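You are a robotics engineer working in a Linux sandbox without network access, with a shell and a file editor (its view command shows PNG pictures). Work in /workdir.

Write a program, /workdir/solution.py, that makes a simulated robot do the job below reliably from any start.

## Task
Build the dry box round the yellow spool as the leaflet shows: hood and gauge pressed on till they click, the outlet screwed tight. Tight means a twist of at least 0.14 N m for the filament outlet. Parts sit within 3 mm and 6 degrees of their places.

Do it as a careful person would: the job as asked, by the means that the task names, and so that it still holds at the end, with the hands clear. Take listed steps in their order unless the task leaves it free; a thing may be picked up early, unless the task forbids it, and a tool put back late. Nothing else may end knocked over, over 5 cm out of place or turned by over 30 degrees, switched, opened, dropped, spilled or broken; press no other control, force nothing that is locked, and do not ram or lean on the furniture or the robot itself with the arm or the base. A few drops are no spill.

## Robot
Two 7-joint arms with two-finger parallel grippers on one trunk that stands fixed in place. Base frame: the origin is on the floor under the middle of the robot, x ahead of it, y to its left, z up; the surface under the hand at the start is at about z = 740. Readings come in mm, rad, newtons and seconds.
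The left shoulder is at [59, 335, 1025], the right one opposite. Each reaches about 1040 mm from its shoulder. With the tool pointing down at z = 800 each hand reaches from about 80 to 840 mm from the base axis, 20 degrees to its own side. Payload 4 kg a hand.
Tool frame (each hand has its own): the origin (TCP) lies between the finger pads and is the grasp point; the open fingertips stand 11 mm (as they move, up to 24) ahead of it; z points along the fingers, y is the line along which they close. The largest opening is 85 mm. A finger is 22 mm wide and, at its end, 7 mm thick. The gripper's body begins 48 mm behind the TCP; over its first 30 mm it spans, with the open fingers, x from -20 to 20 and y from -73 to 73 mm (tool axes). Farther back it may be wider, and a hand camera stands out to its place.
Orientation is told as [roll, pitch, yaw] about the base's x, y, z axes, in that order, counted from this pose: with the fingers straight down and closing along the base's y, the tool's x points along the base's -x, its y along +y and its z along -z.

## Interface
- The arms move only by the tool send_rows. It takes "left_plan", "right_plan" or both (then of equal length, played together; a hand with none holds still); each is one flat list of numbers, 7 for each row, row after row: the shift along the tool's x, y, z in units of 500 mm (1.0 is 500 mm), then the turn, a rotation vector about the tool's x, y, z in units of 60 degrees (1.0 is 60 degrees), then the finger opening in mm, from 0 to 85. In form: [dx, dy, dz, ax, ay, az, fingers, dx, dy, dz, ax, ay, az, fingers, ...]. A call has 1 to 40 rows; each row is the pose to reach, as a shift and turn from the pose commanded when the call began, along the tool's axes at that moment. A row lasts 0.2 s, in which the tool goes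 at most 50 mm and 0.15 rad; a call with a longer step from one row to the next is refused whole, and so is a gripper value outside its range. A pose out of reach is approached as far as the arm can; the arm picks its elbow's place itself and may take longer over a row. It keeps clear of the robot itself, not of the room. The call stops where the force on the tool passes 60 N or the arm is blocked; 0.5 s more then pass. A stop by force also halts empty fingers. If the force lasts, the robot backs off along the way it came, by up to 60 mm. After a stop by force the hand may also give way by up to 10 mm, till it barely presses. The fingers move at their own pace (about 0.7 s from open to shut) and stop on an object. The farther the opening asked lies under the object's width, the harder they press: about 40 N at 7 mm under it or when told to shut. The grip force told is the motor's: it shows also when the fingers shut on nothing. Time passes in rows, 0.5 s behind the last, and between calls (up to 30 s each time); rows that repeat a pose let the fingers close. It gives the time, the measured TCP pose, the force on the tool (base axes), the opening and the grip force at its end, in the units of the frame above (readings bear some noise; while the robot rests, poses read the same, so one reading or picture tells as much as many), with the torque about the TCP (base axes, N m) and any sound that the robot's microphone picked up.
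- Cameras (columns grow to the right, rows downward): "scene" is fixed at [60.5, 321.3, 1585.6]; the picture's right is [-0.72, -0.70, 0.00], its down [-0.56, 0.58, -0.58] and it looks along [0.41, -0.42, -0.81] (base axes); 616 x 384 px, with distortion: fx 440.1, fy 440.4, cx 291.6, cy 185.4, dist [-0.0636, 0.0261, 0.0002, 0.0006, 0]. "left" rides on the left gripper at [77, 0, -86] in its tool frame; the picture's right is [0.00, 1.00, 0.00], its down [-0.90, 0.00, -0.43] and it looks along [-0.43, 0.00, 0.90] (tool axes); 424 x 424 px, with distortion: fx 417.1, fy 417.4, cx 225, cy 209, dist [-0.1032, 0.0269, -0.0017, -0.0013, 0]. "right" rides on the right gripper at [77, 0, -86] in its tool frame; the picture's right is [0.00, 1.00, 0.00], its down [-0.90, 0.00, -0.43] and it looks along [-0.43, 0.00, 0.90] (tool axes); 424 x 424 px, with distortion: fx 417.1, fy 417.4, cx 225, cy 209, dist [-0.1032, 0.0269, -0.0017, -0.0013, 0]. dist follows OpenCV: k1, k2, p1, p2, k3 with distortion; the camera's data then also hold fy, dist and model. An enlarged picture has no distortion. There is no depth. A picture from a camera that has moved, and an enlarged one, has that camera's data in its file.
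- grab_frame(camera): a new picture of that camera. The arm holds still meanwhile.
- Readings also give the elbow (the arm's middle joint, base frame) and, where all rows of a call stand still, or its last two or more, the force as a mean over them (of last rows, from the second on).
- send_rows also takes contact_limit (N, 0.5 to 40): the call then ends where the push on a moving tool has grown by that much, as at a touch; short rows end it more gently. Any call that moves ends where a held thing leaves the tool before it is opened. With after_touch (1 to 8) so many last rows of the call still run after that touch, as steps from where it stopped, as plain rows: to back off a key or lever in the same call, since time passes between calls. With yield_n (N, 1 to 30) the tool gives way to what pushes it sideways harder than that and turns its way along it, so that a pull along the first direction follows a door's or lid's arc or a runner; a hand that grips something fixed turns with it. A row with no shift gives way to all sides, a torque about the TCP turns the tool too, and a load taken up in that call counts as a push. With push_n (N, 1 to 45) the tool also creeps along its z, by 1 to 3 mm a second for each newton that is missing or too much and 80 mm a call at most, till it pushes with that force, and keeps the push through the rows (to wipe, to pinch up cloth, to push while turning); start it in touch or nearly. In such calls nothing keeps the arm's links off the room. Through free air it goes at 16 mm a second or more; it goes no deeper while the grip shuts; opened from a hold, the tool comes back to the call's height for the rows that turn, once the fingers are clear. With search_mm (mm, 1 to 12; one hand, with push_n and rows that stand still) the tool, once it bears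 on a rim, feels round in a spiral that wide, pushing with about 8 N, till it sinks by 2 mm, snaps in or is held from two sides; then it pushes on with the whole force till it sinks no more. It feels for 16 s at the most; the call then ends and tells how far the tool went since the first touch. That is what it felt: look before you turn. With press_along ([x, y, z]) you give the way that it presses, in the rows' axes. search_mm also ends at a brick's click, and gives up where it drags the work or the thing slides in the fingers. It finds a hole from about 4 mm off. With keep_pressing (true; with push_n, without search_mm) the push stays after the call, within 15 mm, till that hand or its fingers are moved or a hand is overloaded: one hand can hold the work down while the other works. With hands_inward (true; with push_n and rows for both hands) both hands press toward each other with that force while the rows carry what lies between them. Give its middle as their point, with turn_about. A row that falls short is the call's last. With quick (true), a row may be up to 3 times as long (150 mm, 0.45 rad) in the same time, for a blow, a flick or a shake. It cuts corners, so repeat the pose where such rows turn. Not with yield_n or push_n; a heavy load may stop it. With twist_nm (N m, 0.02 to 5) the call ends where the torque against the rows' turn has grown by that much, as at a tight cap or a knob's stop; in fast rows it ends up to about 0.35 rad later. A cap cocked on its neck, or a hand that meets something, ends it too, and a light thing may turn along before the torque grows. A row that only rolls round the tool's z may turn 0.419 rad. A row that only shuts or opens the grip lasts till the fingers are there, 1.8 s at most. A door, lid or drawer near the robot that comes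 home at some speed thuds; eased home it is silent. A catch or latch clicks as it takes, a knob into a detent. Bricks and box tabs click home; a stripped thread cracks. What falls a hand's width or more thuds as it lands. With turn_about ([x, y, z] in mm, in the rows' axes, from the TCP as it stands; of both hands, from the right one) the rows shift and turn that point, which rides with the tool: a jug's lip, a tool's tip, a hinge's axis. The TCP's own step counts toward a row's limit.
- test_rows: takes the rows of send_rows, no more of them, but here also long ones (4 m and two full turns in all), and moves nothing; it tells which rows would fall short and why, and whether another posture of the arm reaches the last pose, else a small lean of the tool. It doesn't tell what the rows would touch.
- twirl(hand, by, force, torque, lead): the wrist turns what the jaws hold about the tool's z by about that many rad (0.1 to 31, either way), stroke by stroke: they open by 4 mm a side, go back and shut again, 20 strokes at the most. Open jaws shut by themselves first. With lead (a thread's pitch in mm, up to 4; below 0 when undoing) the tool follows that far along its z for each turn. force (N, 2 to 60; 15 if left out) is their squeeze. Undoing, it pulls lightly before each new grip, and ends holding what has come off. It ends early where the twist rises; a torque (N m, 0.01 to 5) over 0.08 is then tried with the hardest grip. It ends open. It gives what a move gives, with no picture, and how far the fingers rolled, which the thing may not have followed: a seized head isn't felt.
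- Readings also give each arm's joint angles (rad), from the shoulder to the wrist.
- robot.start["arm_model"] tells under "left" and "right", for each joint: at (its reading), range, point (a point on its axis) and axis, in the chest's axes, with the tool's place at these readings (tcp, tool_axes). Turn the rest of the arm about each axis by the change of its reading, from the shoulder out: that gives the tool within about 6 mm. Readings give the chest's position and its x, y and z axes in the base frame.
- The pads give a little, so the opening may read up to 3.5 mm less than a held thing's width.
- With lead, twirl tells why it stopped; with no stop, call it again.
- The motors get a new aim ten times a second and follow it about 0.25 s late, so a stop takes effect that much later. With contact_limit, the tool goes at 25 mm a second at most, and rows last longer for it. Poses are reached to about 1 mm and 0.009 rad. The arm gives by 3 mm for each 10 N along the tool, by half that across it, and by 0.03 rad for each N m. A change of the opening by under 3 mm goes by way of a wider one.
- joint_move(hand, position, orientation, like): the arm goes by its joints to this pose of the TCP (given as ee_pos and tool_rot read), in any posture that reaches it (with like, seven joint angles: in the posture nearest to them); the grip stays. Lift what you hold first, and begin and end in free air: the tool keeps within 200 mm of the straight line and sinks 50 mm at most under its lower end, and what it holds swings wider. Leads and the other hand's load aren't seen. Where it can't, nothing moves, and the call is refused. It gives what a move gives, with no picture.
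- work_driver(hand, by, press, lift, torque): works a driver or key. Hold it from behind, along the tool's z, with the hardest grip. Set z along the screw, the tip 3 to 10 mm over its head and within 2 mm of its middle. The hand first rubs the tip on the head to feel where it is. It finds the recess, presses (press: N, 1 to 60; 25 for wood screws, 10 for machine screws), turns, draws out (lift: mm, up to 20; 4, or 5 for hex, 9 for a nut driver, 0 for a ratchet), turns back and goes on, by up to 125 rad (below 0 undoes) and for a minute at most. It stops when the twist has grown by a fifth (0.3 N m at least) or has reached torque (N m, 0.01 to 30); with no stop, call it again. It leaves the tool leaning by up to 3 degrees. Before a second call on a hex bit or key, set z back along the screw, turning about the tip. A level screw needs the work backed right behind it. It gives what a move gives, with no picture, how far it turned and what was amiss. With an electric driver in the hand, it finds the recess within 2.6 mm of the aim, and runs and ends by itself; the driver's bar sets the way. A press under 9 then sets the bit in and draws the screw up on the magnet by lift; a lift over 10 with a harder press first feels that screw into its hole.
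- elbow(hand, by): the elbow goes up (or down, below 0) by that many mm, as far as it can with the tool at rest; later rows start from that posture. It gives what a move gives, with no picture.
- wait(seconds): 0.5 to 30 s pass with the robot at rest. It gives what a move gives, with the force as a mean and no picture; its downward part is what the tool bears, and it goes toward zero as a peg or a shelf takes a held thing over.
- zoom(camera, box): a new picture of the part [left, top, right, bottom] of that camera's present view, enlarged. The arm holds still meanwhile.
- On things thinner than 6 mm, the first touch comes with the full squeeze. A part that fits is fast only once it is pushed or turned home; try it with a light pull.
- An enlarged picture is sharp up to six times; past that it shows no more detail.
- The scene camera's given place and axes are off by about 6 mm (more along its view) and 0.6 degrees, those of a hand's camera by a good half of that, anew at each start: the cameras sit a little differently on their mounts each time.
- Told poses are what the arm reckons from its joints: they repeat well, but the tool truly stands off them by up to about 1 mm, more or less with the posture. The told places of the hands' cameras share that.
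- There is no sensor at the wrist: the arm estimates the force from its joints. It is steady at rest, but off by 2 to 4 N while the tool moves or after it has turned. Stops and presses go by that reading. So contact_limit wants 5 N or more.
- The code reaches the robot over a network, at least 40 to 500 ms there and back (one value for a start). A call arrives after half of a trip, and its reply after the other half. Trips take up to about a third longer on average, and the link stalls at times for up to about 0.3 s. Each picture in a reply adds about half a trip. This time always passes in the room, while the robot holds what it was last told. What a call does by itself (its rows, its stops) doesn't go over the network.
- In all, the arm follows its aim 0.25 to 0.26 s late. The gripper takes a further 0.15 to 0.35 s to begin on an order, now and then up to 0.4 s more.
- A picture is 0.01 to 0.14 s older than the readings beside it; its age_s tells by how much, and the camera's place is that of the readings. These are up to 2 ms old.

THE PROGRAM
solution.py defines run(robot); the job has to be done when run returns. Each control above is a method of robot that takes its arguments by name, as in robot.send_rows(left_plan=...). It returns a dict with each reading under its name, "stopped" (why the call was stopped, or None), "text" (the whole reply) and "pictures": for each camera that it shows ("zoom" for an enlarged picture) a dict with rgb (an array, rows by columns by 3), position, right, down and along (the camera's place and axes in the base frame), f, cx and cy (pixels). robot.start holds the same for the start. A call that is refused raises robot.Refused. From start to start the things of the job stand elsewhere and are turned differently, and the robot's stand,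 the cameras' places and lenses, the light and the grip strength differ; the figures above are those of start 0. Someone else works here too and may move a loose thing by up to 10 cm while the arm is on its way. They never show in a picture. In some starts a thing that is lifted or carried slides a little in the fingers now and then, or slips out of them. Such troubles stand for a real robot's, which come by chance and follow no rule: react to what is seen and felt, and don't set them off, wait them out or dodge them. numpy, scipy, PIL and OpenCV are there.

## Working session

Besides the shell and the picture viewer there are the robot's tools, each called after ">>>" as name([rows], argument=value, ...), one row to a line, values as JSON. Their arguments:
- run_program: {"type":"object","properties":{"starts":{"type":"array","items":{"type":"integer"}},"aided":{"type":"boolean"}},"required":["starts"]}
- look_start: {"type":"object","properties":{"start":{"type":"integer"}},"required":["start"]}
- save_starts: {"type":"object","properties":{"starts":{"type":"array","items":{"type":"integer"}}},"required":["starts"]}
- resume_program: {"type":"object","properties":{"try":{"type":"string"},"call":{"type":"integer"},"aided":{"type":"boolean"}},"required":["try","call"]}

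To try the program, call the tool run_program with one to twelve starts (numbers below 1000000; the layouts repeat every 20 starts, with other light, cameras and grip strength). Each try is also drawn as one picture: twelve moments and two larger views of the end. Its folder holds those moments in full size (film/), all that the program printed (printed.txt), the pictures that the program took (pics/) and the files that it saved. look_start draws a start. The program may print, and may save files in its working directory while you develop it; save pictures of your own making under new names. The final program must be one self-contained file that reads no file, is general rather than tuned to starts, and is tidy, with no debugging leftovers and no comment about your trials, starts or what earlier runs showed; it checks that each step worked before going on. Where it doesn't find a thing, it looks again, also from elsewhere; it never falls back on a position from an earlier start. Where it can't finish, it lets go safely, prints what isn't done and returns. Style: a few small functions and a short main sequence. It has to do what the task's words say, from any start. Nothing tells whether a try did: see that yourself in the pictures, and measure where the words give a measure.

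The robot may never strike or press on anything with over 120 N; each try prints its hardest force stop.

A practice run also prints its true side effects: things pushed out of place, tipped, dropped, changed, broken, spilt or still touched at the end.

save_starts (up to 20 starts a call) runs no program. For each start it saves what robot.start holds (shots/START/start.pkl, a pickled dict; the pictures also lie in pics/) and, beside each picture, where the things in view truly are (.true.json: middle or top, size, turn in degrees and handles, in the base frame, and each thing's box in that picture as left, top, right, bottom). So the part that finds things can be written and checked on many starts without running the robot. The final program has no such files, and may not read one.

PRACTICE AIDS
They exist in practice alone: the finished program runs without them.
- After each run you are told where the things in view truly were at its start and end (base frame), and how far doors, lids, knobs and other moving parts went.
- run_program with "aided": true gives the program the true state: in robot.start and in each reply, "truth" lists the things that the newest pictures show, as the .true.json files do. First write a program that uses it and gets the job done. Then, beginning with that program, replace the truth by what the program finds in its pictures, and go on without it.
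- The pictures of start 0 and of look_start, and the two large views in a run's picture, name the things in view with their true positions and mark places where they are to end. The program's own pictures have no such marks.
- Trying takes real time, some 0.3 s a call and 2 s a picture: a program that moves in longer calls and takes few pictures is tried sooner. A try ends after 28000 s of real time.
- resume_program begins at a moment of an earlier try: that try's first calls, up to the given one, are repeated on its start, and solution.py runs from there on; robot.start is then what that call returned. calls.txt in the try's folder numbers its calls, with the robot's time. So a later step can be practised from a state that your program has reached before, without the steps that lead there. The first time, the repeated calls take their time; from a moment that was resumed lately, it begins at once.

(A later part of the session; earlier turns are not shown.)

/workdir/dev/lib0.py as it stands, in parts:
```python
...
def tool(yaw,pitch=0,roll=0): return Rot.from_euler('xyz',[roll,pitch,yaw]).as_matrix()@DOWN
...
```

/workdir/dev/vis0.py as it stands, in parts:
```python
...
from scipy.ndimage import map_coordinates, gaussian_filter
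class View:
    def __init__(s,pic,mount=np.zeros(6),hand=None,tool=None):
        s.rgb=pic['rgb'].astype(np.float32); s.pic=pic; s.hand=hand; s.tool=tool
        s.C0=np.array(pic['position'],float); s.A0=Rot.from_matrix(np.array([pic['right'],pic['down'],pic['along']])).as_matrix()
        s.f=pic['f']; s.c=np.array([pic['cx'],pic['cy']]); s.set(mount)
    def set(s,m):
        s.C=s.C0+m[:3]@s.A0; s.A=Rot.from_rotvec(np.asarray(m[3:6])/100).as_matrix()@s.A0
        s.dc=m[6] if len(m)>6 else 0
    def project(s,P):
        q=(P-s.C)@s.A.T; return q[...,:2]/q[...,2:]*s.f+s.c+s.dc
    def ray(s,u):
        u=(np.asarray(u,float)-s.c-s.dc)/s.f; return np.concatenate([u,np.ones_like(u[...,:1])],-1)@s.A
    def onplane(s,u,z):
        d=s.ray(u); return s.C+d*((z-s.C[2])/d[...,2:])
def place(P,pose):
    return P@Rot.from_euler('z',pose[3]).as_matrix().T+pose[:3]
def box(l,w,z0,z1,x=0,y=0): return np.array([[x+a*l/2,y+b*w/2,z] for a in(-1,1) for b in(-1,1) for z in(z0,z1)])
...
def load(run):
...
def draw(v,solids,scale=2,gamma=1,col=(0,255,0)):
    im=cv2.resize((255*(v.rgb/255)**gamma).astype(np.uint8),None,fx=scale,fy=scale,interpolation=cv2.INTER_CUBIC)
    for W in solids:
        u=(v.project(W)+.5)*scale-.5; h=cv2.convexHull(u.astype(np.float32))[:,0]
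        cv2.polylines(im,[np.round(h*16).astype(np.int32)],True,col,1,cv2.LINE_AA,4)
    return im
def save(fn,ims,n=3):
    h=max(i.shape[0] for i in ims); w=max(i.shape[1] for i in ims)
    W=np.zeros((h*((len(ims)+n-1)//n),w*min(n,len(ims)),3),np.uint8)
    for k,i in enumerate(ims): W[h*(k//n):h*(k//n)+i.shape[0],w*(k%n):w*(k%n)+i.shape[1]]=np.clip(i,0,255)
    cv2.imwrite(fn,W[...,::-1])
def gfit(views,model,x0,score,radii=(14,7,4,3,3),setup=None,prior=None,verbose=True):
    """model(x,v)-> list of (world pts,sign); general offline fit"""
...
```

View /tmp/m.png

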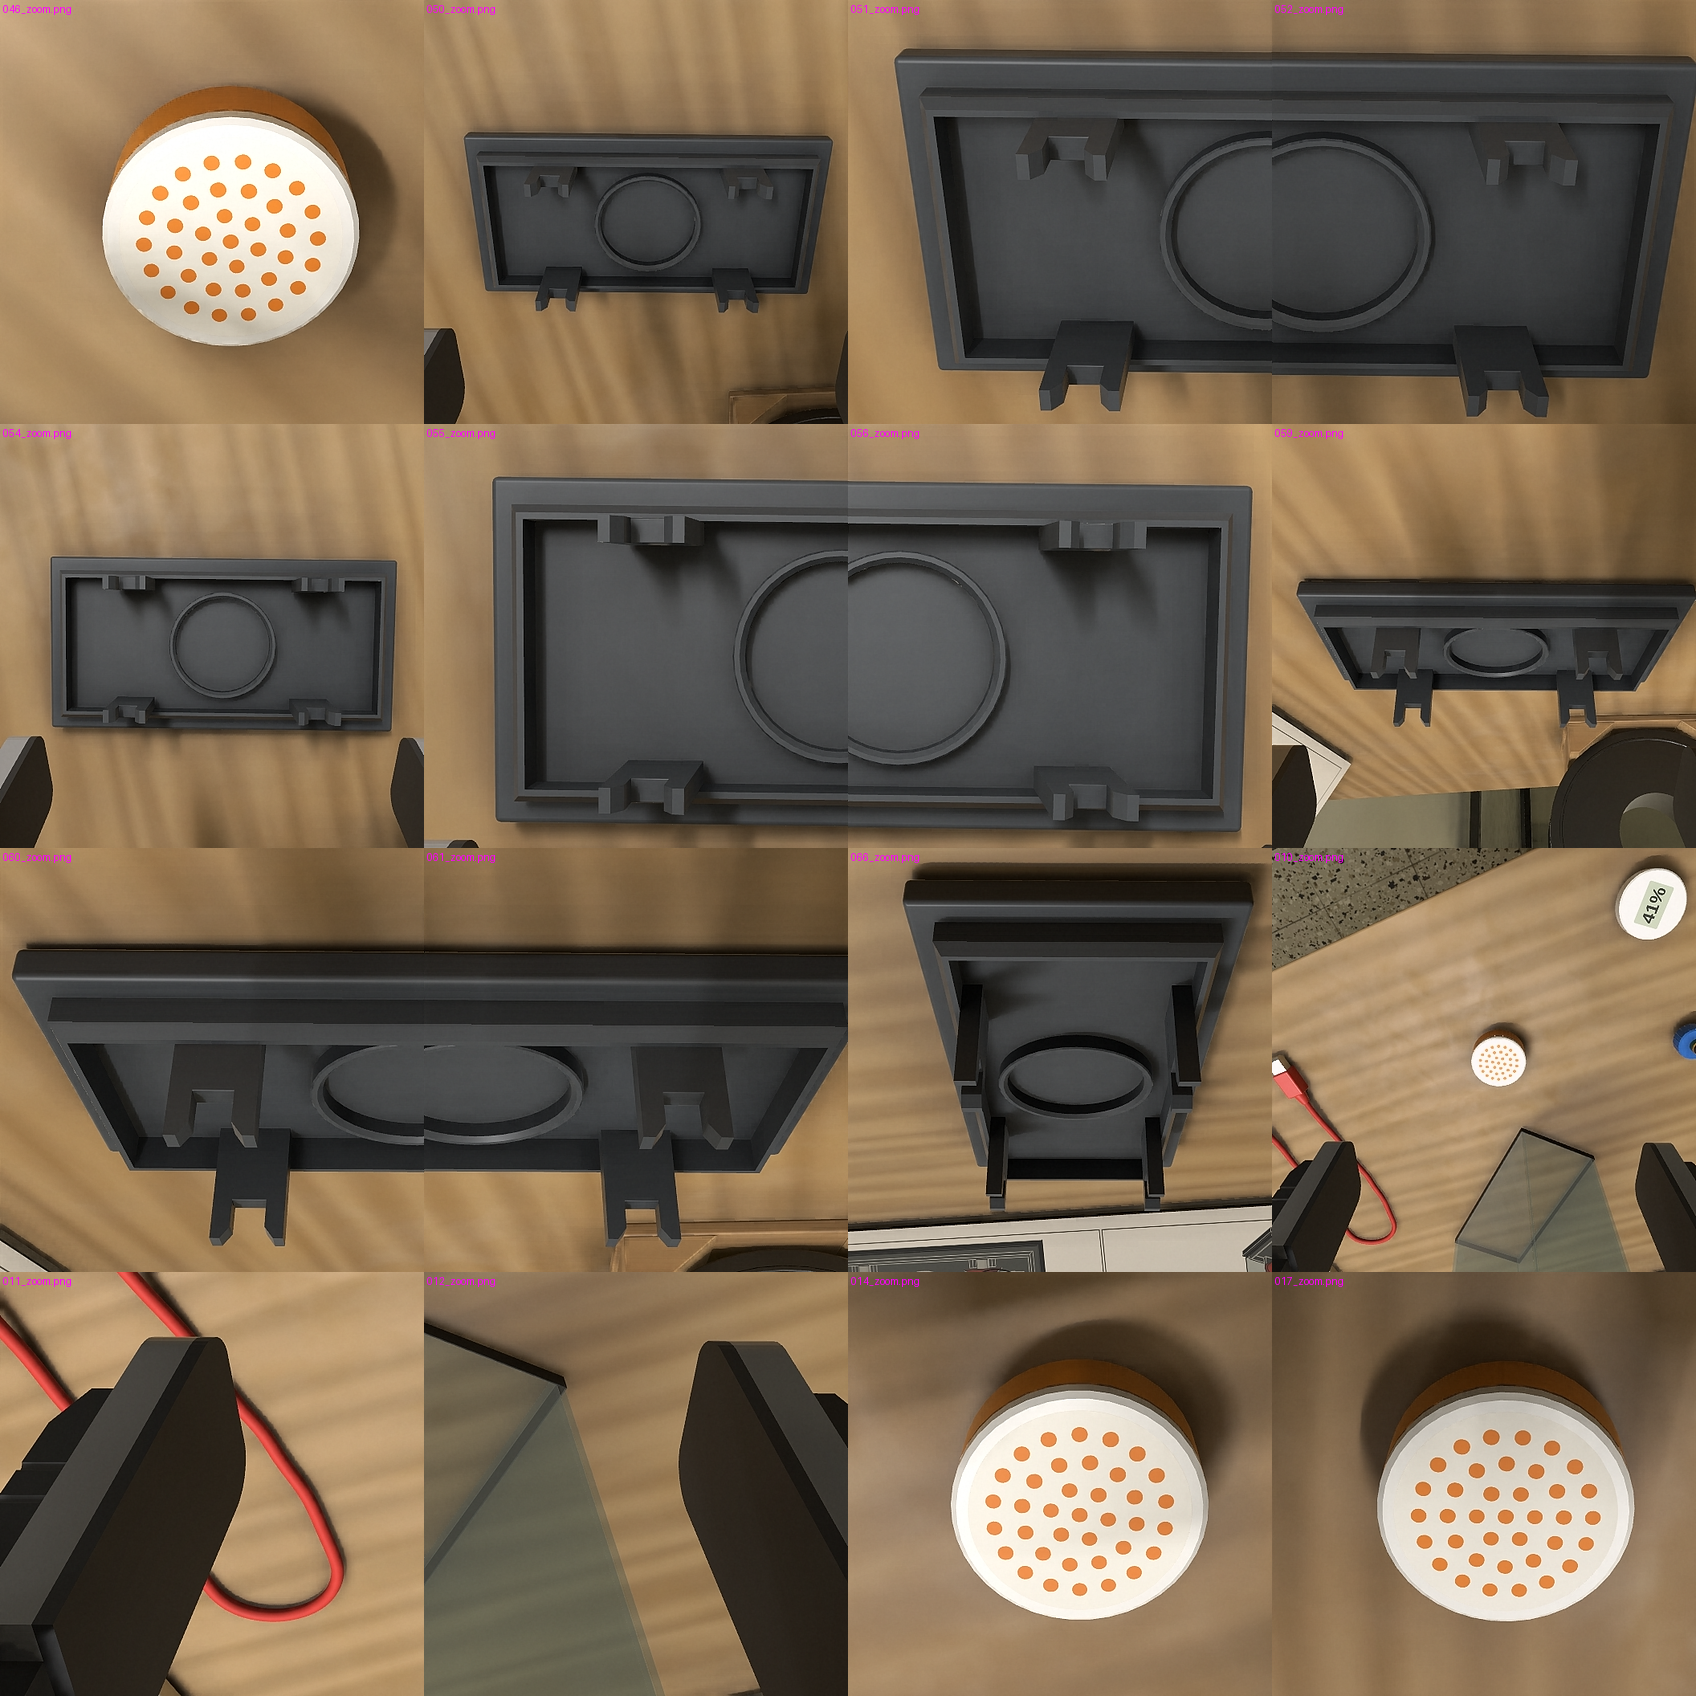

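```bash
cd /workdir/dev; cat > t2.py <<'E'
from vis0 import *
np.set_printoptions(precision=3,suppress=True,linewidth=200)
V,L=load('005_start4'); print(list(V))
def dots(v):
    b=gaussian_filter(v.rgb,(.7,.7,0)); white=(b[...,2]>150).astype(np.uint8)
    n,lab,st,cen=cv2.connectedComponentsWithStats(1-white,connectivity=4)
    out=[]
    for i in range(1,n):
        if 25<st[i,4]<500 and .6<st[i,2]/st[i,3]<1.7 and st[i,4]>.6*st[i,2]*st[i,3]:
            m=cv2.dilate((lab==i).astype(np.uint8),np.ones((5,5)))>0; y,x=np.nonzero(m); w=np.clip(np.percentile(b[...,2][m],90)-b[...,2][m],0,None)
            out.append([(x*w).sum()/w.sum(),(y*w).sum()/w.sum()])
    return np.array(out)
vs=[V[k] for k in (5,7,12,14,16,21,26,28,30,35,40)]
D=[dots(v) for v in vs]; print([len(d) for d in D])
pat=np.array([[0,0,0]]+[[k*np.cos(j*np.pi/3/k),k*np.sin(j*np.pi/3/k),0] for k in(1,2,3) for j in range(6*k)],float)
P=vs[2].onplane(D[2],758); P-=P.mean(0); print(np.sort(np.hypot(P[:,0],P[:,1])))
pat=P.copy(); pat[:,2]=0
idx=[]
for v,d in zip(vs,D):
    Q=v.onplane(d,758); Q-=np.median(Q,0)*0+Q.mean(0); idx.append(np.linalg.norm(Q[:,None]-pat[None],axis=2).argmin(1))
def res(x,split=False):
    o=[]
    pp=np.c_[x[10:].reshape(-1,2),np.zeros(len(pat))]
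    for v,d,i in zip(vs,D,idx):
        v.set(x[3:10]); o.append((v.project(pp[i]+x[:3])-d))
    if split: return o
    return np.r_[np.concatenate([a.ravel() for a in o]),pp.mean(0)[:2]*100,(x[2]-758)*30,x[9]*wd]
for wd in (1000,0.01):
    x=least_squares(res,np.r_[377,-250,758,np.zeros(7),pat[:,:2].ravel()]).x
    print(x[:10]); pp=x[10:].reshape(-1,2); print(np.sort(np.hypot(*pp.T))[[1,6,7,18,19,36]])
    for v,d,o in zip(vs,D,res(x,True)): print(o.mean(0)*np.linalg.norm(v.C-x[:3])/v.f,o.std(0),v.C)
    if wd>1: pickle.dump(x[3:10],open('/tmp/Mr.pkl','wb'))
E
python3 t2.py
```

```text
[5, 7, 8, 9, 10, 12, 14, 16, 17, 18, 19, 21, 22, 23, 24, 26, 28, 30, 31, 32, 33, 35, 36, 37, 38, 40, 43, 44, 45, 47, 48, 49, 51, 52, 53, 57]
[37, 37, 37, 37, 37, 37, 37, 37, 37, 37, 37]
[ 0.006  5.098  5.098  5.104  5.109  5.117  5.123 10.197 10.208 10.212 10.219 10.219 10.222 10.223 10.224 10.227 10.227 10.229 10.23  15.307 15.316 15.317 15.32  15.324 15.329 15.33  15.332 15.332
 15.335 15.339 15.34  15.343 15.344 15.345 15.345 15.347 15.349]
[ 375.919 -248.692  757.998   -0.293   -6.607    2.461    0.202    0.157    2.112   -0.   ]
[ 4.939  4.946  9.876  9.891 14.816 14.836]
[-0.004  0.175] [0.11  0.046] [ 183.374 -168.725 1182.042]
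[ 0.058 -0.27 ] [0.088 0.081] [ 244.665 -194.355 1042.34 ]
[ 0.052 -0.   ] [0.101 0.104] [ 306.064 -219.653  903.242]
[-0.109 -0.045] [0.089 0.115] [ 378.589 -173.58   902.244]
[-0.006  0.117] [0.104 0.11 ] [ 378.748 -106.209 1041.716]
[-0.06   0.103] [0.086 0.123] [ 509.59  -200.866 1041.012]
[0.127 0.066] [0.094 0.106] [ 571.231 -178.952 1182.254]
[-0.028 -0.249] [0.067 0.1  ] [ 477.756 -430.251 1183.65 ]
[-0.08 -0.11] [0.125 0.139] [ 446.065 -371.631 1042.338]
[-0.065  0.176] [0.088 0.085] [ 274.343 -348.738 1041.306]
[0.138 0.036] [0.087 0.159] [ 323.222 -302.463  902.638]
[ 375.921 -248.69   757.997   -0.71    -6.994    2.735    0.181    0.177    2.163   -2.665]
[ 4.935  4.943  9.869  9.884 14.805 14.825]
[-0.018  0.159] [0.111 0.034] [ 182.998 -169.016 1181.626]
[ 0.078 -0.253] [0.084 0.07 ] [ 244.289 -194.648 1041.926]
[ 0.04  -0.012] [0.068 0.1  ] [ 305.688 -219.946  902.828]
[-0.124 -0.06 ] [0.104 0.101] [ 378.181 -173.333  901.829]
[0.012 0.13 ] [0.104 0.09 ] [ 378.338 -105.968 1041.3  ]
[-0.042  0.119] [0.083 0.111] [ 509.666 -200.395 1040.599]
[0.11  0.049] [0.094 0.089] [ 571.31  -178.479 1181.842]
[-0.048 -0.264] [0.065 0.086] [ 478.234 -430.251 1183.236]
[-0.068 -0.094] [0.115 0.152] [ 446.54  -371.627 1041.921]
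[-0.053  0.189] [0.081 0.088] [ 274.473 -349.194 1040.89 ]
[0.123 0.025] [0.054 0.155] [ 323.35  -302.922  902.224]
```

```bash
cd /workdir/dev; cat >> vis0.py <<'E'
def grid(v,pose,fn,ext,res,step=5,gamma=.6):
    xs=np.arange(ext[0],ext[1],res); ys=np.arange(ext[3],ext[2],-res); X,Y=np.meshgrid(xs,ys)
    u=v.project(place(np.stack(fn(X,Y),-1),pose)).astype(np.float32)
    im=(255*(cv2.remap(v.rgb,u[...,0],u[...,1],cv2.INTER_CUBIC).clip(0,255)/255)**gamma).astype(np.uint8).copy()
    for x in np.arange(np.ceil(ext[0]/step)*step,ext[1],step):
        for y in np.arange(np.ceil(ext[2]/step)*step,ext[3],step):
            i,j=int(round((x-ext[0])/res)),int(round((ext[3]-y)/res)); cv2.drawMarker(im,(i,j),(0,255,0),cv2.MARKER_CROSS,3,1)
        if x%(2*step)==0: cv2.putText(im,f'{x:.0f}',(int((x-ext[0])/res)-8,12),0,.4,(255,255,0))
    for y in np.arange(np.ceil(ext[2]/step)*step,ext[3],step):
        if y%(2*step)==0: cv2.putText(im,f'{y:.0f}',(2,int((ext[3]-y)/res)+4),0,.4,(255,255,0))
    return im
E
cat > t3.py <<'E'
exec(open('t2.py').read().split("def res(x")[0])
V4,_=load('004_start4')
def score(rgb):
    b=gaussian_filter(rgb,(.6,.6,0)); return -(b[...,0]-.6*b[...,2])
bs=[V[k] for k in(43,44,45,47,48,49,51,57)]+[V4[k] for k in (52,56,59,62,66,70,73,77)]
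def plate(h,r): return np.vstack([box(168,84,r,h-r),box(168-2*r*.3,84-2*r*.3,r*.3,h-r*.3),box(168-2*r,84-2*r,0,h)])
def setup(x):
    for v in vs+bs: v.set(x[4:10])
def model(x,v): return [(place(plate(*x[10:12]),x[:4]),1)]
def prior(x):
    o=[(v.project(pat[i]*x[15]+x[12:15])-d).mean(0)*3 for v,d,i in zip(vs,D,idx)]
    o+=[(v.project(pat[i]*x[15]+x[12:15]).std(0)-d.std(0))*10 for v,d,i in zip(vs,D,idx)]
    return np.r_[np.concatenate(o),(x[14]-x[2]-18)*10,(x[2]-740)*3]
x=gfit(bs,model,np.r_[550,28,740,2.877,-.3,-6.6,2.5,.2,.15,.9,8,1.5,376,-248.7,758,.968],score,radii=(8,5,3,3,3),setup=setup,prior=prior)
print(x); setup(x); pose=x[:4]; pickle.dump(x,open('/tmp/xr.pkl','wb'))
print(V[48].C,V[52].C)
save('/tmp/m.png',[grid(V[48],pose,lambda X,Y:(X,Y,X*0+20),(-90,0,-45,45),.125) if 0 else grid(V[49],pose,lambda X,Y:(X,Y,X*0+20),(0,90,-45,45),.125),
 grid(V[49],pose,lambda X,Y:(X,Y,X*0+40),(0,90,-45,45),.125),
 grid(V[53],pose,lambda X,Y:(X,X*0-26,Y),(0,90,0,45),.125),grid(V[57],pose,lambda X,Y:(Y*0+77,X,Y),(-45,45,-5,40),.125)],2)
E
python3 t3.py | tail -3
```

```text
med|r| ['0.17/+0.02', '0.25/-0.00', '0.10/-0.03', '0.15/+0.09', '0.48/+0.48', '0.11/+0.05', '1.52/-0.53', '1.52/+0.02', '0.17/+0.03', '0.72/+0.42', '0.59/+0.57', '0.40/+0.30', '0.23/+0.23', '0.52/-0.17', '0.35/-0.09', '0.31/+0.12']
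[ 549.196   28.594  739.953    2.859    0.435   -5.309    2.714   -0.003    0.38    -0.875   14.287    5.77   375.816 -248.694  759.178    0.962]
[543.454   8.351 985.67 ] [ 493.7 -181.   877.7]
```

View /tmp/m.png

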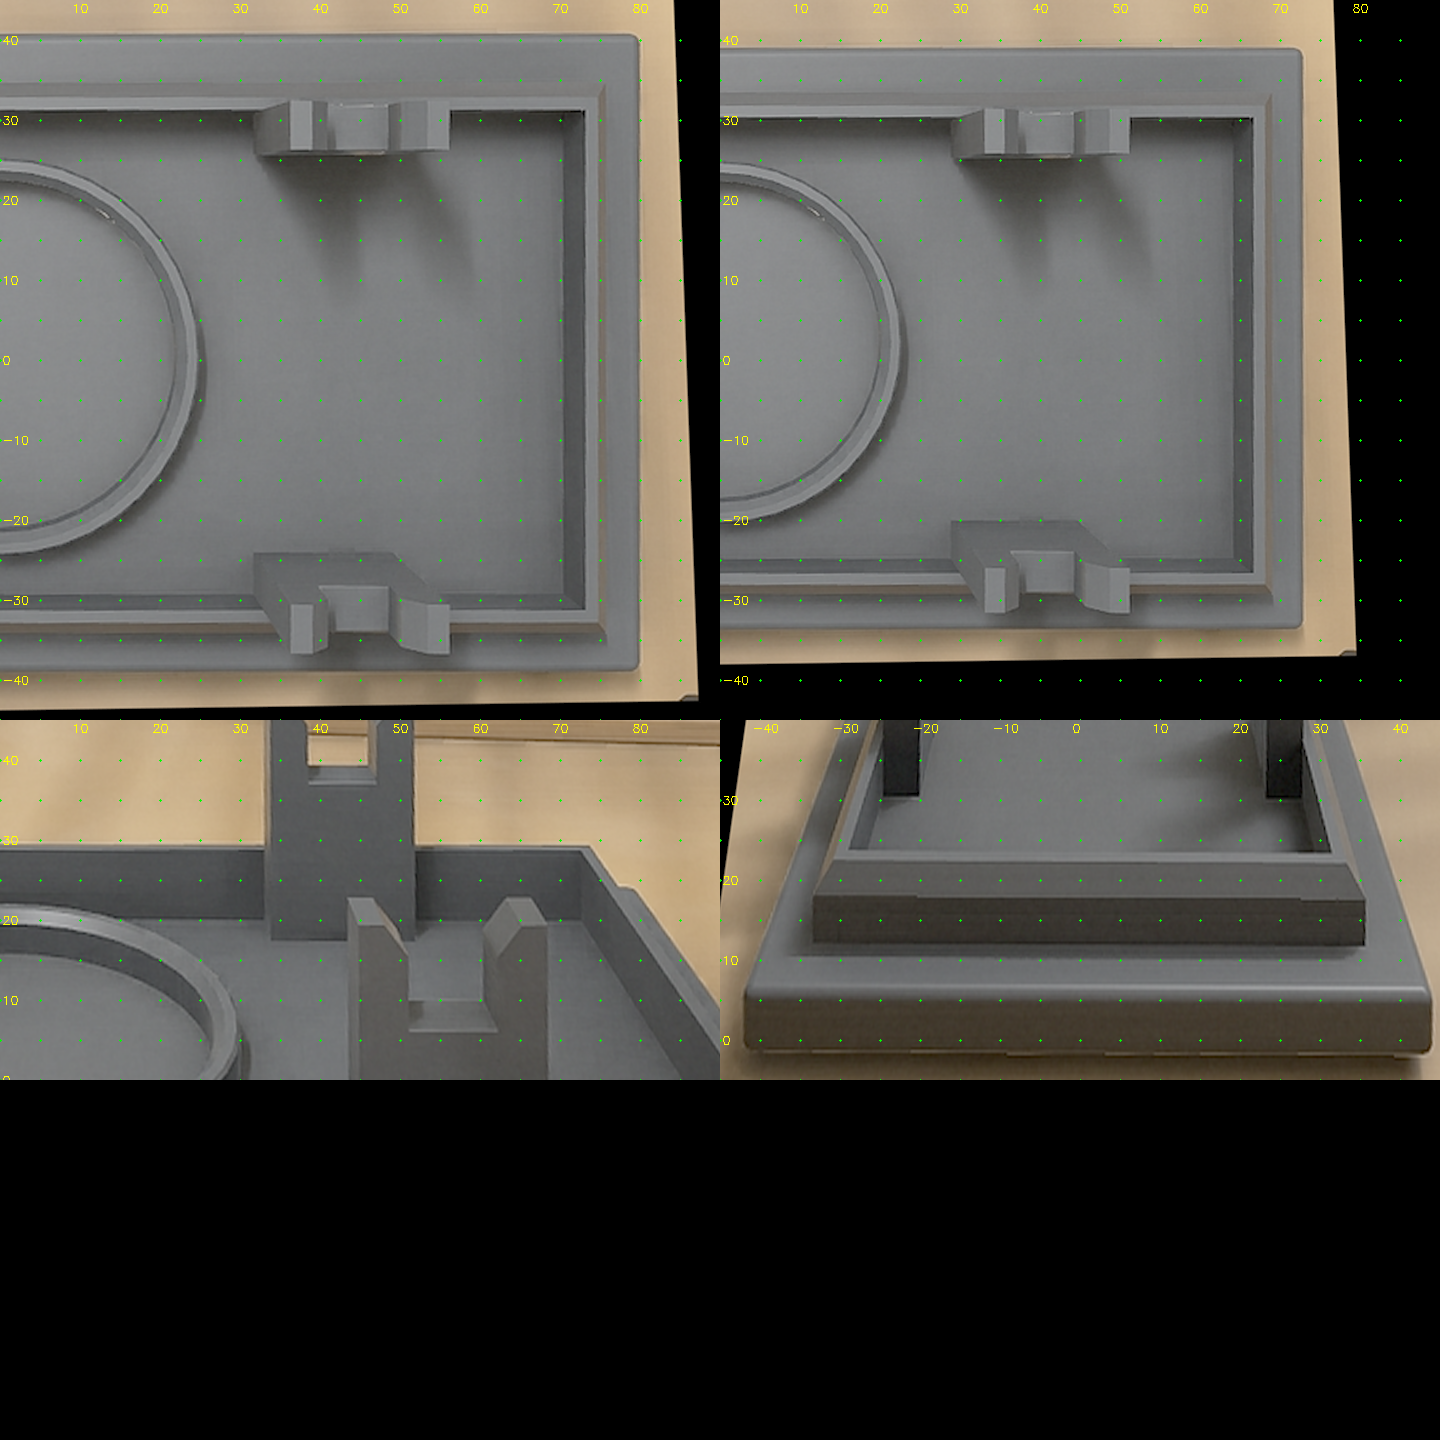

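```bash
cd /workdir/dev; cat > t3.py <<'E'
exec(open('t2.py').read().split("def res(x")[0].replace('print(','(' ))
V4,_=load('004_start4')
import sys
def score(rgb):
    b=gaussian_filter(rgb,(.6,.6,0)); return -(b[...,0]-.6*b[...,2])
def score2(rgb):
    b=gaussian_filter(rgb,(.6,.6,0)); return -(b[...,0]-b[...,2])/(b.sum(2)+30)
def score3(rgb):
    b=gaussian_filter(rgb,(.6,.6,0)); return -np.log(b[...,0]+10)+.6*np.log(b[...,2]+10)
bs=[V[k] for k in(43,44,45,47,48,49)]+[V4[k] for k in (52,56,59,62,66,70,73,77)]
def plate(h,r,e): return np.vstack([box(168+e,84+e,r,h-r),box(168+e-2*r*.3,84+e-2*r*.3,r*.3,h-r*.3),box(168+e-2*r,84+e-2*r,0,h),box(149.4,65.4,0,20)])
def setup(x):
    for v in vs+bs: v.set(x[4:10])
def model(x,v): return [(place(plate(10,x[10],x[11]),x[:4]),1)]
def prior(x):
    o=[(v.project(pat[i]*x[15]+x[12:15])-d).mean(0)*3 for v,d,i in zip(vs,D,idx)]
    o+=[(v.project(pat[i]*x[15]+x[12:15]).std(0)-d.std(0))*10 for v,d,i in zip(vs,D,idx)]
    return np.r_[np.concatenate(o),(x[14]-x[2]-18)*10,(x[2]-740)*3,(x[10]-1.5)*3]
for sc in (score,score2,score3):
    x=gfit(bs,model,np.r_[550,28,740,2.877,-.3,-6.6,2.5,.2,.15,.9,1.5,0,376,-248.7,758,.968],sc,radii=(8,5,3,3,3),setup=setup,prior=prior)
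    print(x); setup(x); pose=x[:4]
    for v in bs:
        y=gfit([v],lambda y,v:model(np.r_[y,x[4:]],v),x[:4],sc,radii=(3,3),verbose=False); print(((y-x[:4])*[1,1,1,57.3]).round(2),end='')
    print()
pickle.dump(x,open('/tmp/xr.pkl','wb'))
ims=[draw(v,[model(x,v)[0][0]],gamma=.6,scale=2) for v in (V[44],V[45],V4[56],V4[70])]
save('/tmp/m.png',[ims[0][:700],ims[2][:700]],2)
E
python3 t3.py
```

```text
med|r| ['0.18/-0.00', '0.22/-0.02', '0.11/-0.05', '0.14/+0.06', '0.51/+0.51', '0.09/-0.02', '0.34/+0.11', '0.25/+0.02', '0.97/+0.93', '0.34/+0.17', '0.10/+0.05', '0.21/+0.04', '0.32/-0.17', '0.40/+0.20']
[ 549.27    28.659  742.553    2.86     0.      -5.227    1.587    0.032    0.236   -0.764    2.671   -0.178  376.017 -248.791  760.324    0.963]
[ 0.01  0.    0.2  -0.02][ 0.12 -0.01 -0.02  0.  ][ 0.01 -0.08  0.11 -0.03][ 0.05 -0.06 -0.12  0.02][-95.61 -36.39 231.9   -0.11][-0.05  0.08 -0.16  0.01][-0.32 -0.15  0.34 -0.04][-1.52  0.41  0.36  0.06][ 0.49 -0.18 -1.43  0.03][ 1.09 -2.85 -4.3  -0.07][-0.43 -0.29 -1.24  0.02][-0.71 -0.81 -2.38 -0.02][ 0.03 -0.21 -0.04  0.04][-0.2   0.04  0.5  -0.02]
med|r| ['0.52/+0.43', '1.56/-1.31', '0.25/+0.03', '0.32/+0.31', '0.19/-0.06', '0.24/-0.18', '0.26/+0.20', '0.28/+0.24', '0.24/-0.09', '0.52/+0.22', '0.44/-0.12', '0.33/+0.08', '0.43/+0.39', '0.37/+0.33']
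[ 549.212   28.852  742.631    2.872   -0.06    -5.101    1.672    0.001    0.197    0.417    3.361   -0.44   375.948 -248.761  759.607    0.964]
[ 0.31  0.35 -0.21  0.02][ 0.28 -0.23  0.34 -0.03][ 0.04 -0.22  0.22 -0.03][ 0.07 -0.08 -0.59 -0.02][-0.06  0.03  0.2  -0.01][-0.03  0.01  0.16 -0.  ][ 1.83 -0.43 -2.39 -0.07][ 0.05  0.08 -1.32  0.02][-0.03  0.47  0.67  0.05][ 0.31 -0.15 -0.32  0.01][-0.36  0.28  0.69 -0.02][-0.45  0.07  0.14 -0.07][-0.03  0.39 -1.24  0.02][-0.37  0.73 -1.15 -0.03]
med|r| ['0.19/+0.04', '0.24/-0.10', '0.10/-0.07', '0.25/-0.06', '0.12/+0.05', '0.14/-0.12', '0.33/-0.02', '0.45/+0.14', '0.40/+0.39', '1.34/+0.95', '0.56/+0.56', '0.39/+0.36', '0.45/-0.17', '0.24/-0.03']
[ 549.185   28.499  742.302    2.862   -0.074   -5.354    1.667   -0.017    0.2     -0.6      2.671   -0.323  375.986 -248.846  759.761    0.964]
[ 0.07  0.07  0.06 -0.02][ 0.17 -0.05 -0.02 -0.  ][ 0.02 -0.11  0.15 -0.04][ 0.06 -0.14 -0.08  0.  ][-0.07  0.02  0.05  0.01][0.01 0.01 0.15 0.01][ 0.99 -0.36  0.09 -0.02][ 0.51 -0.05  0.22  0.07][ 0.23 -0.39 -1.56  0.07][-0.07 -1.07 -0.04  0.02][-0.85 -0.12 -2.21  0.03][-0.2  -0.06 -1.14  0.  ][ 0.13 -0.14 -0.33  0.01][-0.14  0.07  0.14 -0.04]
```

View /tmp/m.png

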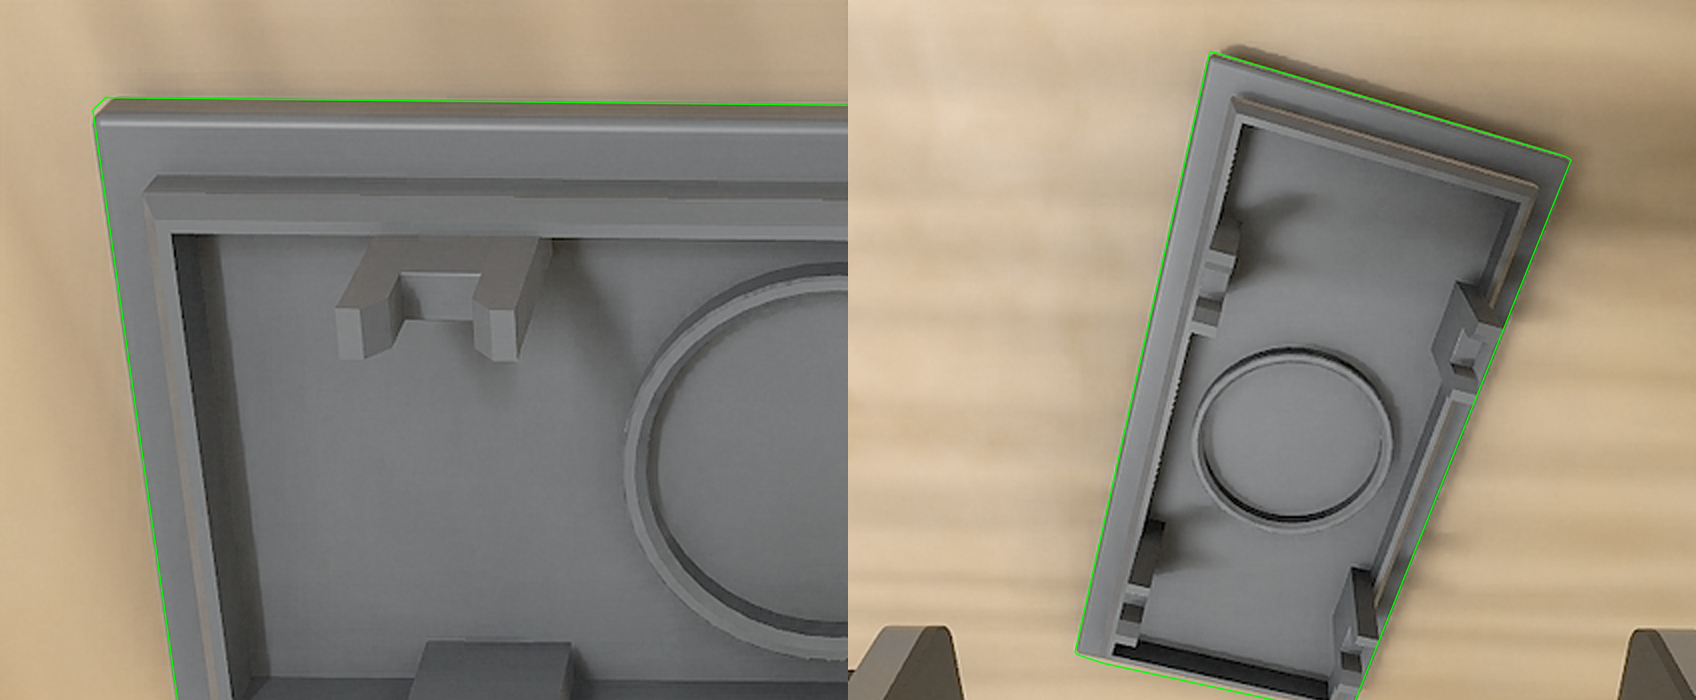

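```bash
cd /workdir/dev; cat > t4.py <<'E'
from vis0 import *
np.set_printoptions(precision=4,suppress=True,linewidth=200)
for s in range(0,20,3):
    d=pickle.load(open(f'../shots/{s}/start.pkl','rb'))
    for h in('left','right'):
        R=Rot.from_euler('xyz',d[h+'_tool_rot']).as_matrix()@np.diag([-1.,1,-1]); p=d['pictures'][h]
        print(s,h,(R.T@(p['position']-d[h+'_ee_pos'])).round(1),R.T@p['along'],R.T@p['right'])
V,L=load('005_start4')
for k in (5,7,12,14,16,21,26,28,30,35,40,43,47,51):
    v=V[k]; p,R,w=v.tool; print(k,(R.T@(v.C0-p)).round(1),R.T@v.A0[2],R.T@v.A0[0],w,v.f,v.c)
print(V[8].f,V[8].c,V[9].f,V[9].c,V[10].f,V[10].c)
E
python3 t4.py
```

```text
0 left [ 76.5  -0.1 -87.4] [-0.4304  0.0002  0.9026] [-0.0013  1.     -0.0009]
0 right [ 76.    1.5 -87.4] [-0.4307  0.0015  0.9025] [-0.0009  1.     -0.0021]
3 left [ 77.1  -0.1 -87. ] [-0.4304  0.0019  0.9026] [ 0.0015  1.     -0.0015]
3 right [ 77.7  -1.1 -86.9] [-0.4303  0.0015  0.9027] [ 0.0016  1.     -0.001 ]
6 left [ 77.1   0.2 -87.8] [-0.4302  0.0007  0.9028] [0.0023 1.     0.0003]
6 right [ 77.8  -1.6 -87. ] [-0.4306 -0.0007  0.9025] [0.0021 1.     0.0017]
9 left [ 78.5   0.  -86.2] [-0.4314  0.0011  0.9022] [ 0.0019  1.     -0.0002]
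9 right [ 77.6  -0.7 -87.2] [-0.4317 -0.0002  0.9021] [0.0009 1.     0.0006]
12 left [ 77.1  -0.2 -87.5] [-0.4302  0.      0.9028] [-0.0019  1.     -0.001 ]
12 right [ 75.3   0.5 -86.9] [-0.4314 -0.0013  0.9022] [-0.0011  1.      0.0008]
15 left [ 77.2  -0.1 -87.2] [-0.4304 -0.0011  0.9027] [-0.0003  1.      0.001 ]
15 right [ 75.7  -1.1 -87.1] [-0.4309 -0.0016  0.9025] [-0.0012  1.      0.0012]
18 left [ 76.7   0.1 -87.1] [-0.4298  0.0014  0.903 ] [ 0.0012  1.     -0.001 ]
18 right [ 77.8   1.4 -87.1] [-0.4304  0.0009  0.9027] [ 0.0004  1.     -0.0009]
5 [ 78.4   0.6 -87.4] [-0.4288  0.0003  0.9034] [-0.001   1.     -0.0008] 85.2 2454.5 [265.  211.7]
7 [ 78.6   0.6 -87.5] [-0.4313 -0.0001  0.9022] [-0.0006  1.     -0.0002] 85.2 1876.4 [243.3 207.2]
12 [ 78.5   0.6 -87.4] [-0.431   0.0019  0.9023] [-0.0005  1.     -0.0024] 85.2 961.7 [228.1 209.3]
14 [ 78.2  -1.2 -87.2] [-0.4306 -0.0003  0.9025] [-0.0007  1.      0.    ] 85.2 956.1 [233.8 210.4]
16 [ 78.   -1.2 -87.2] [-0.4293 -0.0018  0.9032] [-0.0003  1.      0.0018] 85.2 1874.5 [248.  216.2]
21 [ 76.   -1.8 -87. ] [-0.4306 -0.0007  0.9025] [0.0001 1.     0.0008] 85.2 1876.4 [238.8 216.2]
26 [ 76.1  -1.8 -87.1] [-0.4309 -0.0009  0.9024] [-0.0007  1.      0.0006] 85.2 2451.5 [247.1 205.8]
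28 [ 74.8   0.5 -87.1] [-0.4314 -0.0002  0.9021] [0.0009 1.     0.0007] 85.2 2451.5 [252.9 205.8]
30 [ 74.9   0.9 -87.5] [-0.4315 -0.0017  0.9021] [-0.0011  1.      0.0014] 85.2 1874.5 [256.9 207.2]
35 [ 77.1   1.8 -87.3] [-0.4313  0.0006  0.9022] [-0.0006  1.     -0.0009] 85.2 1854.9 [249.8 216.2]
40 [ 76.2   1.7 -87.3] [-0.4299  0.0011  0.9029] [ 0.0016  1.     -0.0005] 85.2 956.1 [224.5 209.3]
43 [ 76.    2.  -87.5] [-0.4324 -0.001   0.9017] [-0.001   1.      0.0006] 85.2 533.9 [224.3 212.6]
47 [ 76.6   1.7 -87.4] [-0.4318  0.0006  0.9019] [-0.0003  1.     -0.0008] 85.2 486.4 [220.2 206.8]
51 [ 75.9   2.  -86.2] [-0.4324 -0.0007  0.9017] [-0.0004  1.      0.0005] 85.2 513.2 [221.3 209.9]
395.0 [224.8 207.9] 1090.2 [ 620.9 -170.9] 1093.8 [-128.2 -171.2]
```

```bash
cd /workdir/dev; python3 - <<'E'
s=open('vis0.py').read()
s=s.replace("        s.f=pic['f']; s.c","""        if tool is not None:
            s.R=s.A0.T@ANOM; s.p=tool[0]; s.Ctold=s.C0; s.C0=s.p+s.R@[77,0,-87]
        s.f=pic['f']; s.c""")
s=s.replace("class View:","ANOM=Rot.from_matrix([[0,1,0],[-.9026,0,-.4305],[-.4305,0,.9026]]).as_matrix()\nclass View:")
open('vis0.py','w').write(s)
E
python3 t2.py | head -17 | tail -14
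cat > t5.py <<'E'
from vis0 import *
np.set_printoptions(precision=2,suppress=True,linewidth=200)
for run in ('004_start4','005_start4'):
    V,L=load(run)
    for k,v in V.items():
        if v.tool and k%2==0: print(k,v.hand,v.p.round(),(v.Ctold-v.C0).round(1),end=' | ')
E
python3 t5.py
```

```text
 15.284 15.289 15.289 15.293 15.293 15.294 15.295 15.297 15.299]
[ 377.251 -250.085  757.999   -0.274   -6.074    2.116    0.147    0.185    2.886   -0.   ]
[ 4.942  4.948  9.883  9.896 14.825 14.845]
[-0.068  0.223] [0.139 0.085] [ 184.846 -170.012 1182.322]
[-0.103 -0.133] [0.139 0.134] [ 246.155 -195.592 1042.262]
[0.001 0.017] [0.138 0.132] [ 307.472 -221.02   903.289]
[ 0.01 -0.22] [0.116 0.174] [ 379.803 -175.12   902.529]
[0.013 0.052] [0.139 0.158] [ 380.114 -107.644 1042.175]
[-0.099 -0.053] [0.113 0.154] [ 510.849 -202.394 1041.555]
[ 0.08  -0.029] [0.116 0.134] [ 572.412 -180.551 1182.663]
[ 0.067 -0.075] [0.093 0.145] [ 479.129 -431.706 1184.017]
[0.186 0.076] [0.137 0.14 ] [ 447.573 -372.892 1042.247]
[-0.123 -0.131] [0.127 0.115] [ 275.896 -349.736 1041.496]
[0.057 0.3  ] [0.171 0.259] [ 324.259 -304.041  902.929]
8 left [526.  27. 880.] [0.6 0.  0.8] | 10 left [ 539.  -91. 1080.] [0.6 0.4 0.5] | 12 left [546. -46. 980.] [0.3 0.3 0.5] | 18 left [576.  24. 881.] [0.1 0.4 0.2] | 20 left [567.  99. 980.] [0.5 0.5 0.1] | 44 left [446. 189. 981.] [0.6 0.3 0.1] | 46 left [479. 156. 979.] [0.5 0.6 0.5] | 48 left [527. 191. 980.] [0.2 0.1 0.5] | 52 right [478.  27. 978.] [-0.9  1.1  0.5] | 56 right [526.  27. 880.] [-1.2  1.3  0.6] | 62 right [546. 100. 980.] [-1.1  0.9  0.3] | 66 right [625.  38. 980.] [-1.5  1.3  0.3] | 70 right [576.  31. 880.] [-1.6  1.1  0.2] | 80 right [ 545. -322. 1059.] [-1.4  1.5  0.5] | 82 right [ 570. -289. 1060.] [-1.7  1.3  0.2] | 86 right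 [ 536. -262. 1060.] [-1.5  1.1  0.1] | 88 right [ 513. -279. 1059.] [-1.3  1.4  0.8] | 8 right [ 321. -227.  960.] [-1.2  1.1  0.6] | 10 right [ 321. -227.  960.] [-1.2  1.2  0.7] | 12 right [ 383. -252.  821.] [-1.1  1.3  0.5] | 14 right [ 377. -256.  820.] [-1.2  1.2  0.3] | 16 right [ 378. -190.  960.] [-1.4  1.1  0.1] | 18 right [ 378. -190.  960.] [-1.5  1.1 -0. ] | 22 right [ 434. -230.  960.] [-1.6  1.5  0.1] | 24 right [ 434. -230.  960.] [-1.5  1.5  0.2] | 26 right [ 496. -208. 1100.] [-1.5  1.5  0.1] | 28 right [ 439. -361. 1101.] [-1.6  1.7  0.2] | 30 right [ 406. -302.  960.] [-1.7  1.5  0.6] | 32 right [ 406. -302.  960.] [-1.6  1.5  0.8] | 36 right [ 334. -292.  960.] [-1.3  1.1  0.4] | 38 right [ 334. -292.  960.] [-1.3  1.1  0.4] | 40 right [ 382. -246.  820.] [-0.8  1.8  0.2] | 44 right [542.  -6. 899.] [-1.5  1.6  0.7] | 48 right [557.  50. 879.] [-1.6  1.1  0.3] | 52 right [524. -74. 849.] [-1.5  2.   0.3] | 
```

```bash
cd /workdir/dev; cat > t6.py <<'E'
exec(open('t2.py').read().split("def res(x")[0].replace('print(','(' ))
E=[Rot.from_matrix(v.R@v.tool[1].T).as_rotvec()*1000 for v in V.values() if v.tool]; print('world rot diff',np.mean(E,0),np.std(E,0))
def dark(rgb):
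    b=gaussian_filter(rgb,(.6,.6,0)); return -(b[...,0]-.5*b[...,2])
fs=[V[k] for k in (8,9,10,17,18,19,22,23,24,31,32,33,36,37,38)]
def pad(sg,hw,tip,r,yin,th,ra):
    a=np.linspace(0,np.pi/2,7)
    prof=[(s*(hw-r+r*np.cos(t)),tip-ra+ra*np.sin(t)) for s in(-1,1) for t in a]+[(-hw,-22),(hw,-22)]
    return np.array([[x,sg*y,z] for x,z in prof for y in(yin,yin+th)])
def setup(x):
    for v in vs+fs: v.set(x[:6])
def model(x,v): return [(pad(sg,*x[6:12])@v.R.T+v.p,1) for sg in(-1,1)]
def prior(x):
    o=[(v.project(pat[i]*x[15]+x[12:15])-d).mean(0)*3 for v,d,i in zip(vs,D,idx)]
    o+=[(v.project(pat[i]*x[15]+x[12:15]).std(0)-d.std(0))*10 for v,d,i in zip(vs,D,idx)]
    return np.r_[np.concatenate(o),(x[14]-758)*30]*3
x=gfit(fs,model,np.r_[-.3,-6,2,.1,.2,.5,11,11,5,42.6,6.5,5,377,-250,758,.968],dark,radii=(14,8,5,3,3,3),setup=setup,prior=prior)
print(x); setup(x); pickle.dump(x,open('/tmp/xf.pkl','wb'))
for k in (8,17,22,31,36):
    v=V[k]
    y=gfit([v],lambda y,v:model(x,v),x[:6],dark,radii=(3,3),verbose=False,setup=lambda y:v.set(np.r_[y[:3],x[3:5],y[5]]),prior=lambda y:y[3:5]-x[3:5]); print(y-x[:6])
setup(x)
save('/tmp/m.png',[draw(v,[m[0] for m in model(x,v)],gamma=.6,scale=1) for v in fs[3:6]],3)
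E
python3 t6.py
```

```text
world rot diff [ 1.163 -0.055 -0.459] [0.85  1.137 0.669]
med|r| ['0.34/+0.29', '0.08/-0.06', '0.09/+0.06', 'nan/+nan', 'nan/+nan', '0.11/-0.08', '0.21/+0.17', '0.11/-0.09', '0.18/-0.03', 'nan/+nan', 'nan/+nan', '0.08/+0.01', '0.22/+0.22', '0.11/-0.05', '0.22/-0.07', 'nan/+nan', 'nan/+nan', '0.11/+0.04', '0.32/+0.24', 'nan/+nan', '0.06/-0.00', 'nan/+nan', 'nan/+nan', 'nan/+nan', '0.28/+0.22', '0.10/-0.05', '0.10/-0.06', 'nan/+nan', 'nan/+nan', '0.10/+0.05']
[  -0.26    -5.653    1.775    0.014    0.161    0.381   11.012   11.036    4.874   42.671    6.594    4.92   377.437 -250.112  758.001    0.971]
[ 0.076  0.068  0.068  0.     0.    -0.002]
[0.057 0.057 0.084 0.    0.    0.011]
[-0.177  0.157 -0.22   0.     0.     0.313]
[-0.168 -0.079  0.333  0.     0.     0.36 ]
[ 0.058  0.035  0.074  0.     0.    -0.045]
numpy/_core/fromnumeric.py:3860: RuntimeWarning: Mean of empty slice.
  return _methods._mean(a, axis=axis, dtype=dtype,
numpy/_core/_methods.py:144: RuntimeWarning: invalid value encountered in scalar divide
  ret = ret.dtype.type(ret / rcount)
```

View /tmp/m.png

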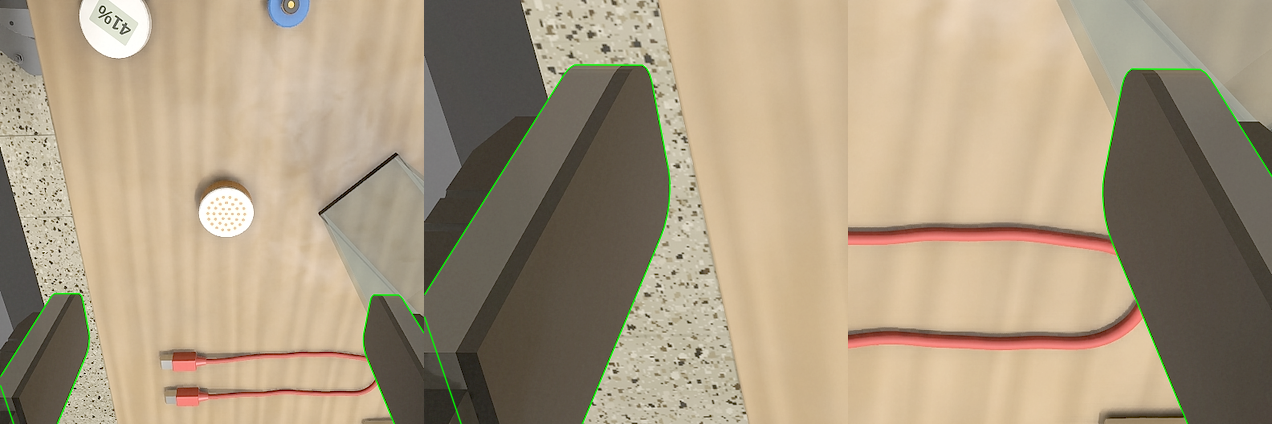

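```bash
cd /workdir/dev; cat > t7.py <<'E'
exec(open('t6.py').read().split("x=gfit(")[0])
x=pickle.load(open('/tmp/xf.pkl','rb'))
def lum(rgb): return -gaussian_filter(rgb.mean(2),.6)
for sc in (dark,lum):
  for k in (8,17,22,31,36):
    for ks in ([k+1,k+2],[k]):
        w=[V[j] for j in ks]
        def su(y):
            for v in w: v.set(y)
        y=gfit(w,lambda y,v:model(x,v),np.zeros(6),sc,radii=(60,30,15,8,3,3) if len(ks)>1 else (25,12,6,3,3),verbose=False,setup=su,prior=lambda y:y*[.1,.1,.1,.5,.5,.5]*.3); print(y-x[:6],end='')
    print()
E
python3 t7.py 2>&1 | tail -10
```

```text
[-0.02  -0.027  0.008  0.022 -0.023  0.005][-0.18  -0.012  0.083  0.078 -0.17   0.07 ]
[ 0.26   5.653 -1.775 -0.014 -0.161 -0.381][ 38.834  -0.599  28.702  -0.355  16.554 -34.698]
[ 48.257 -37.012  46.424  51.821  36.318 -15.134][-0.554  2.696 -2.039 -1.982  0.25   1.299]
[ 20.2    -6.073 -16.421   4.778   6.825  -8.773][ 7.055 -4.734 -2.4    4.312  3.308 -2.773]
[-0.028 -0.081  0.023  0.075 -0.008  0.009][ 0.454  0.117  0.078 -0.092  0.25  -0.178]
[  2.982 -44.109  29.224  51.181   0.632  -1.195][  2.418  26.835  -5.203 -20.264   1.219  -4.472]
[ -3.171 -12.719   6.29   14.264  -7.388  -5.843][  3.011 -11.399  27.025   4.702   3.499  -0.017]
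[ -9.956 -65.349  45.867  53.104   1.234  16.528][-5.58   7.573  3.065 -2.985 -2.013  1.136]
[-6.902  4.184 -2.062  1.289 -3.843  6.122][ -3.507 -11.252 -13.443   3.136  -0.002  -3.388]
[ 12.931  19.951   1.036  -9.443  11.254 -12.582][ 0.26   5.653 -1.775 -0.014 -0.161 -0.381]
```

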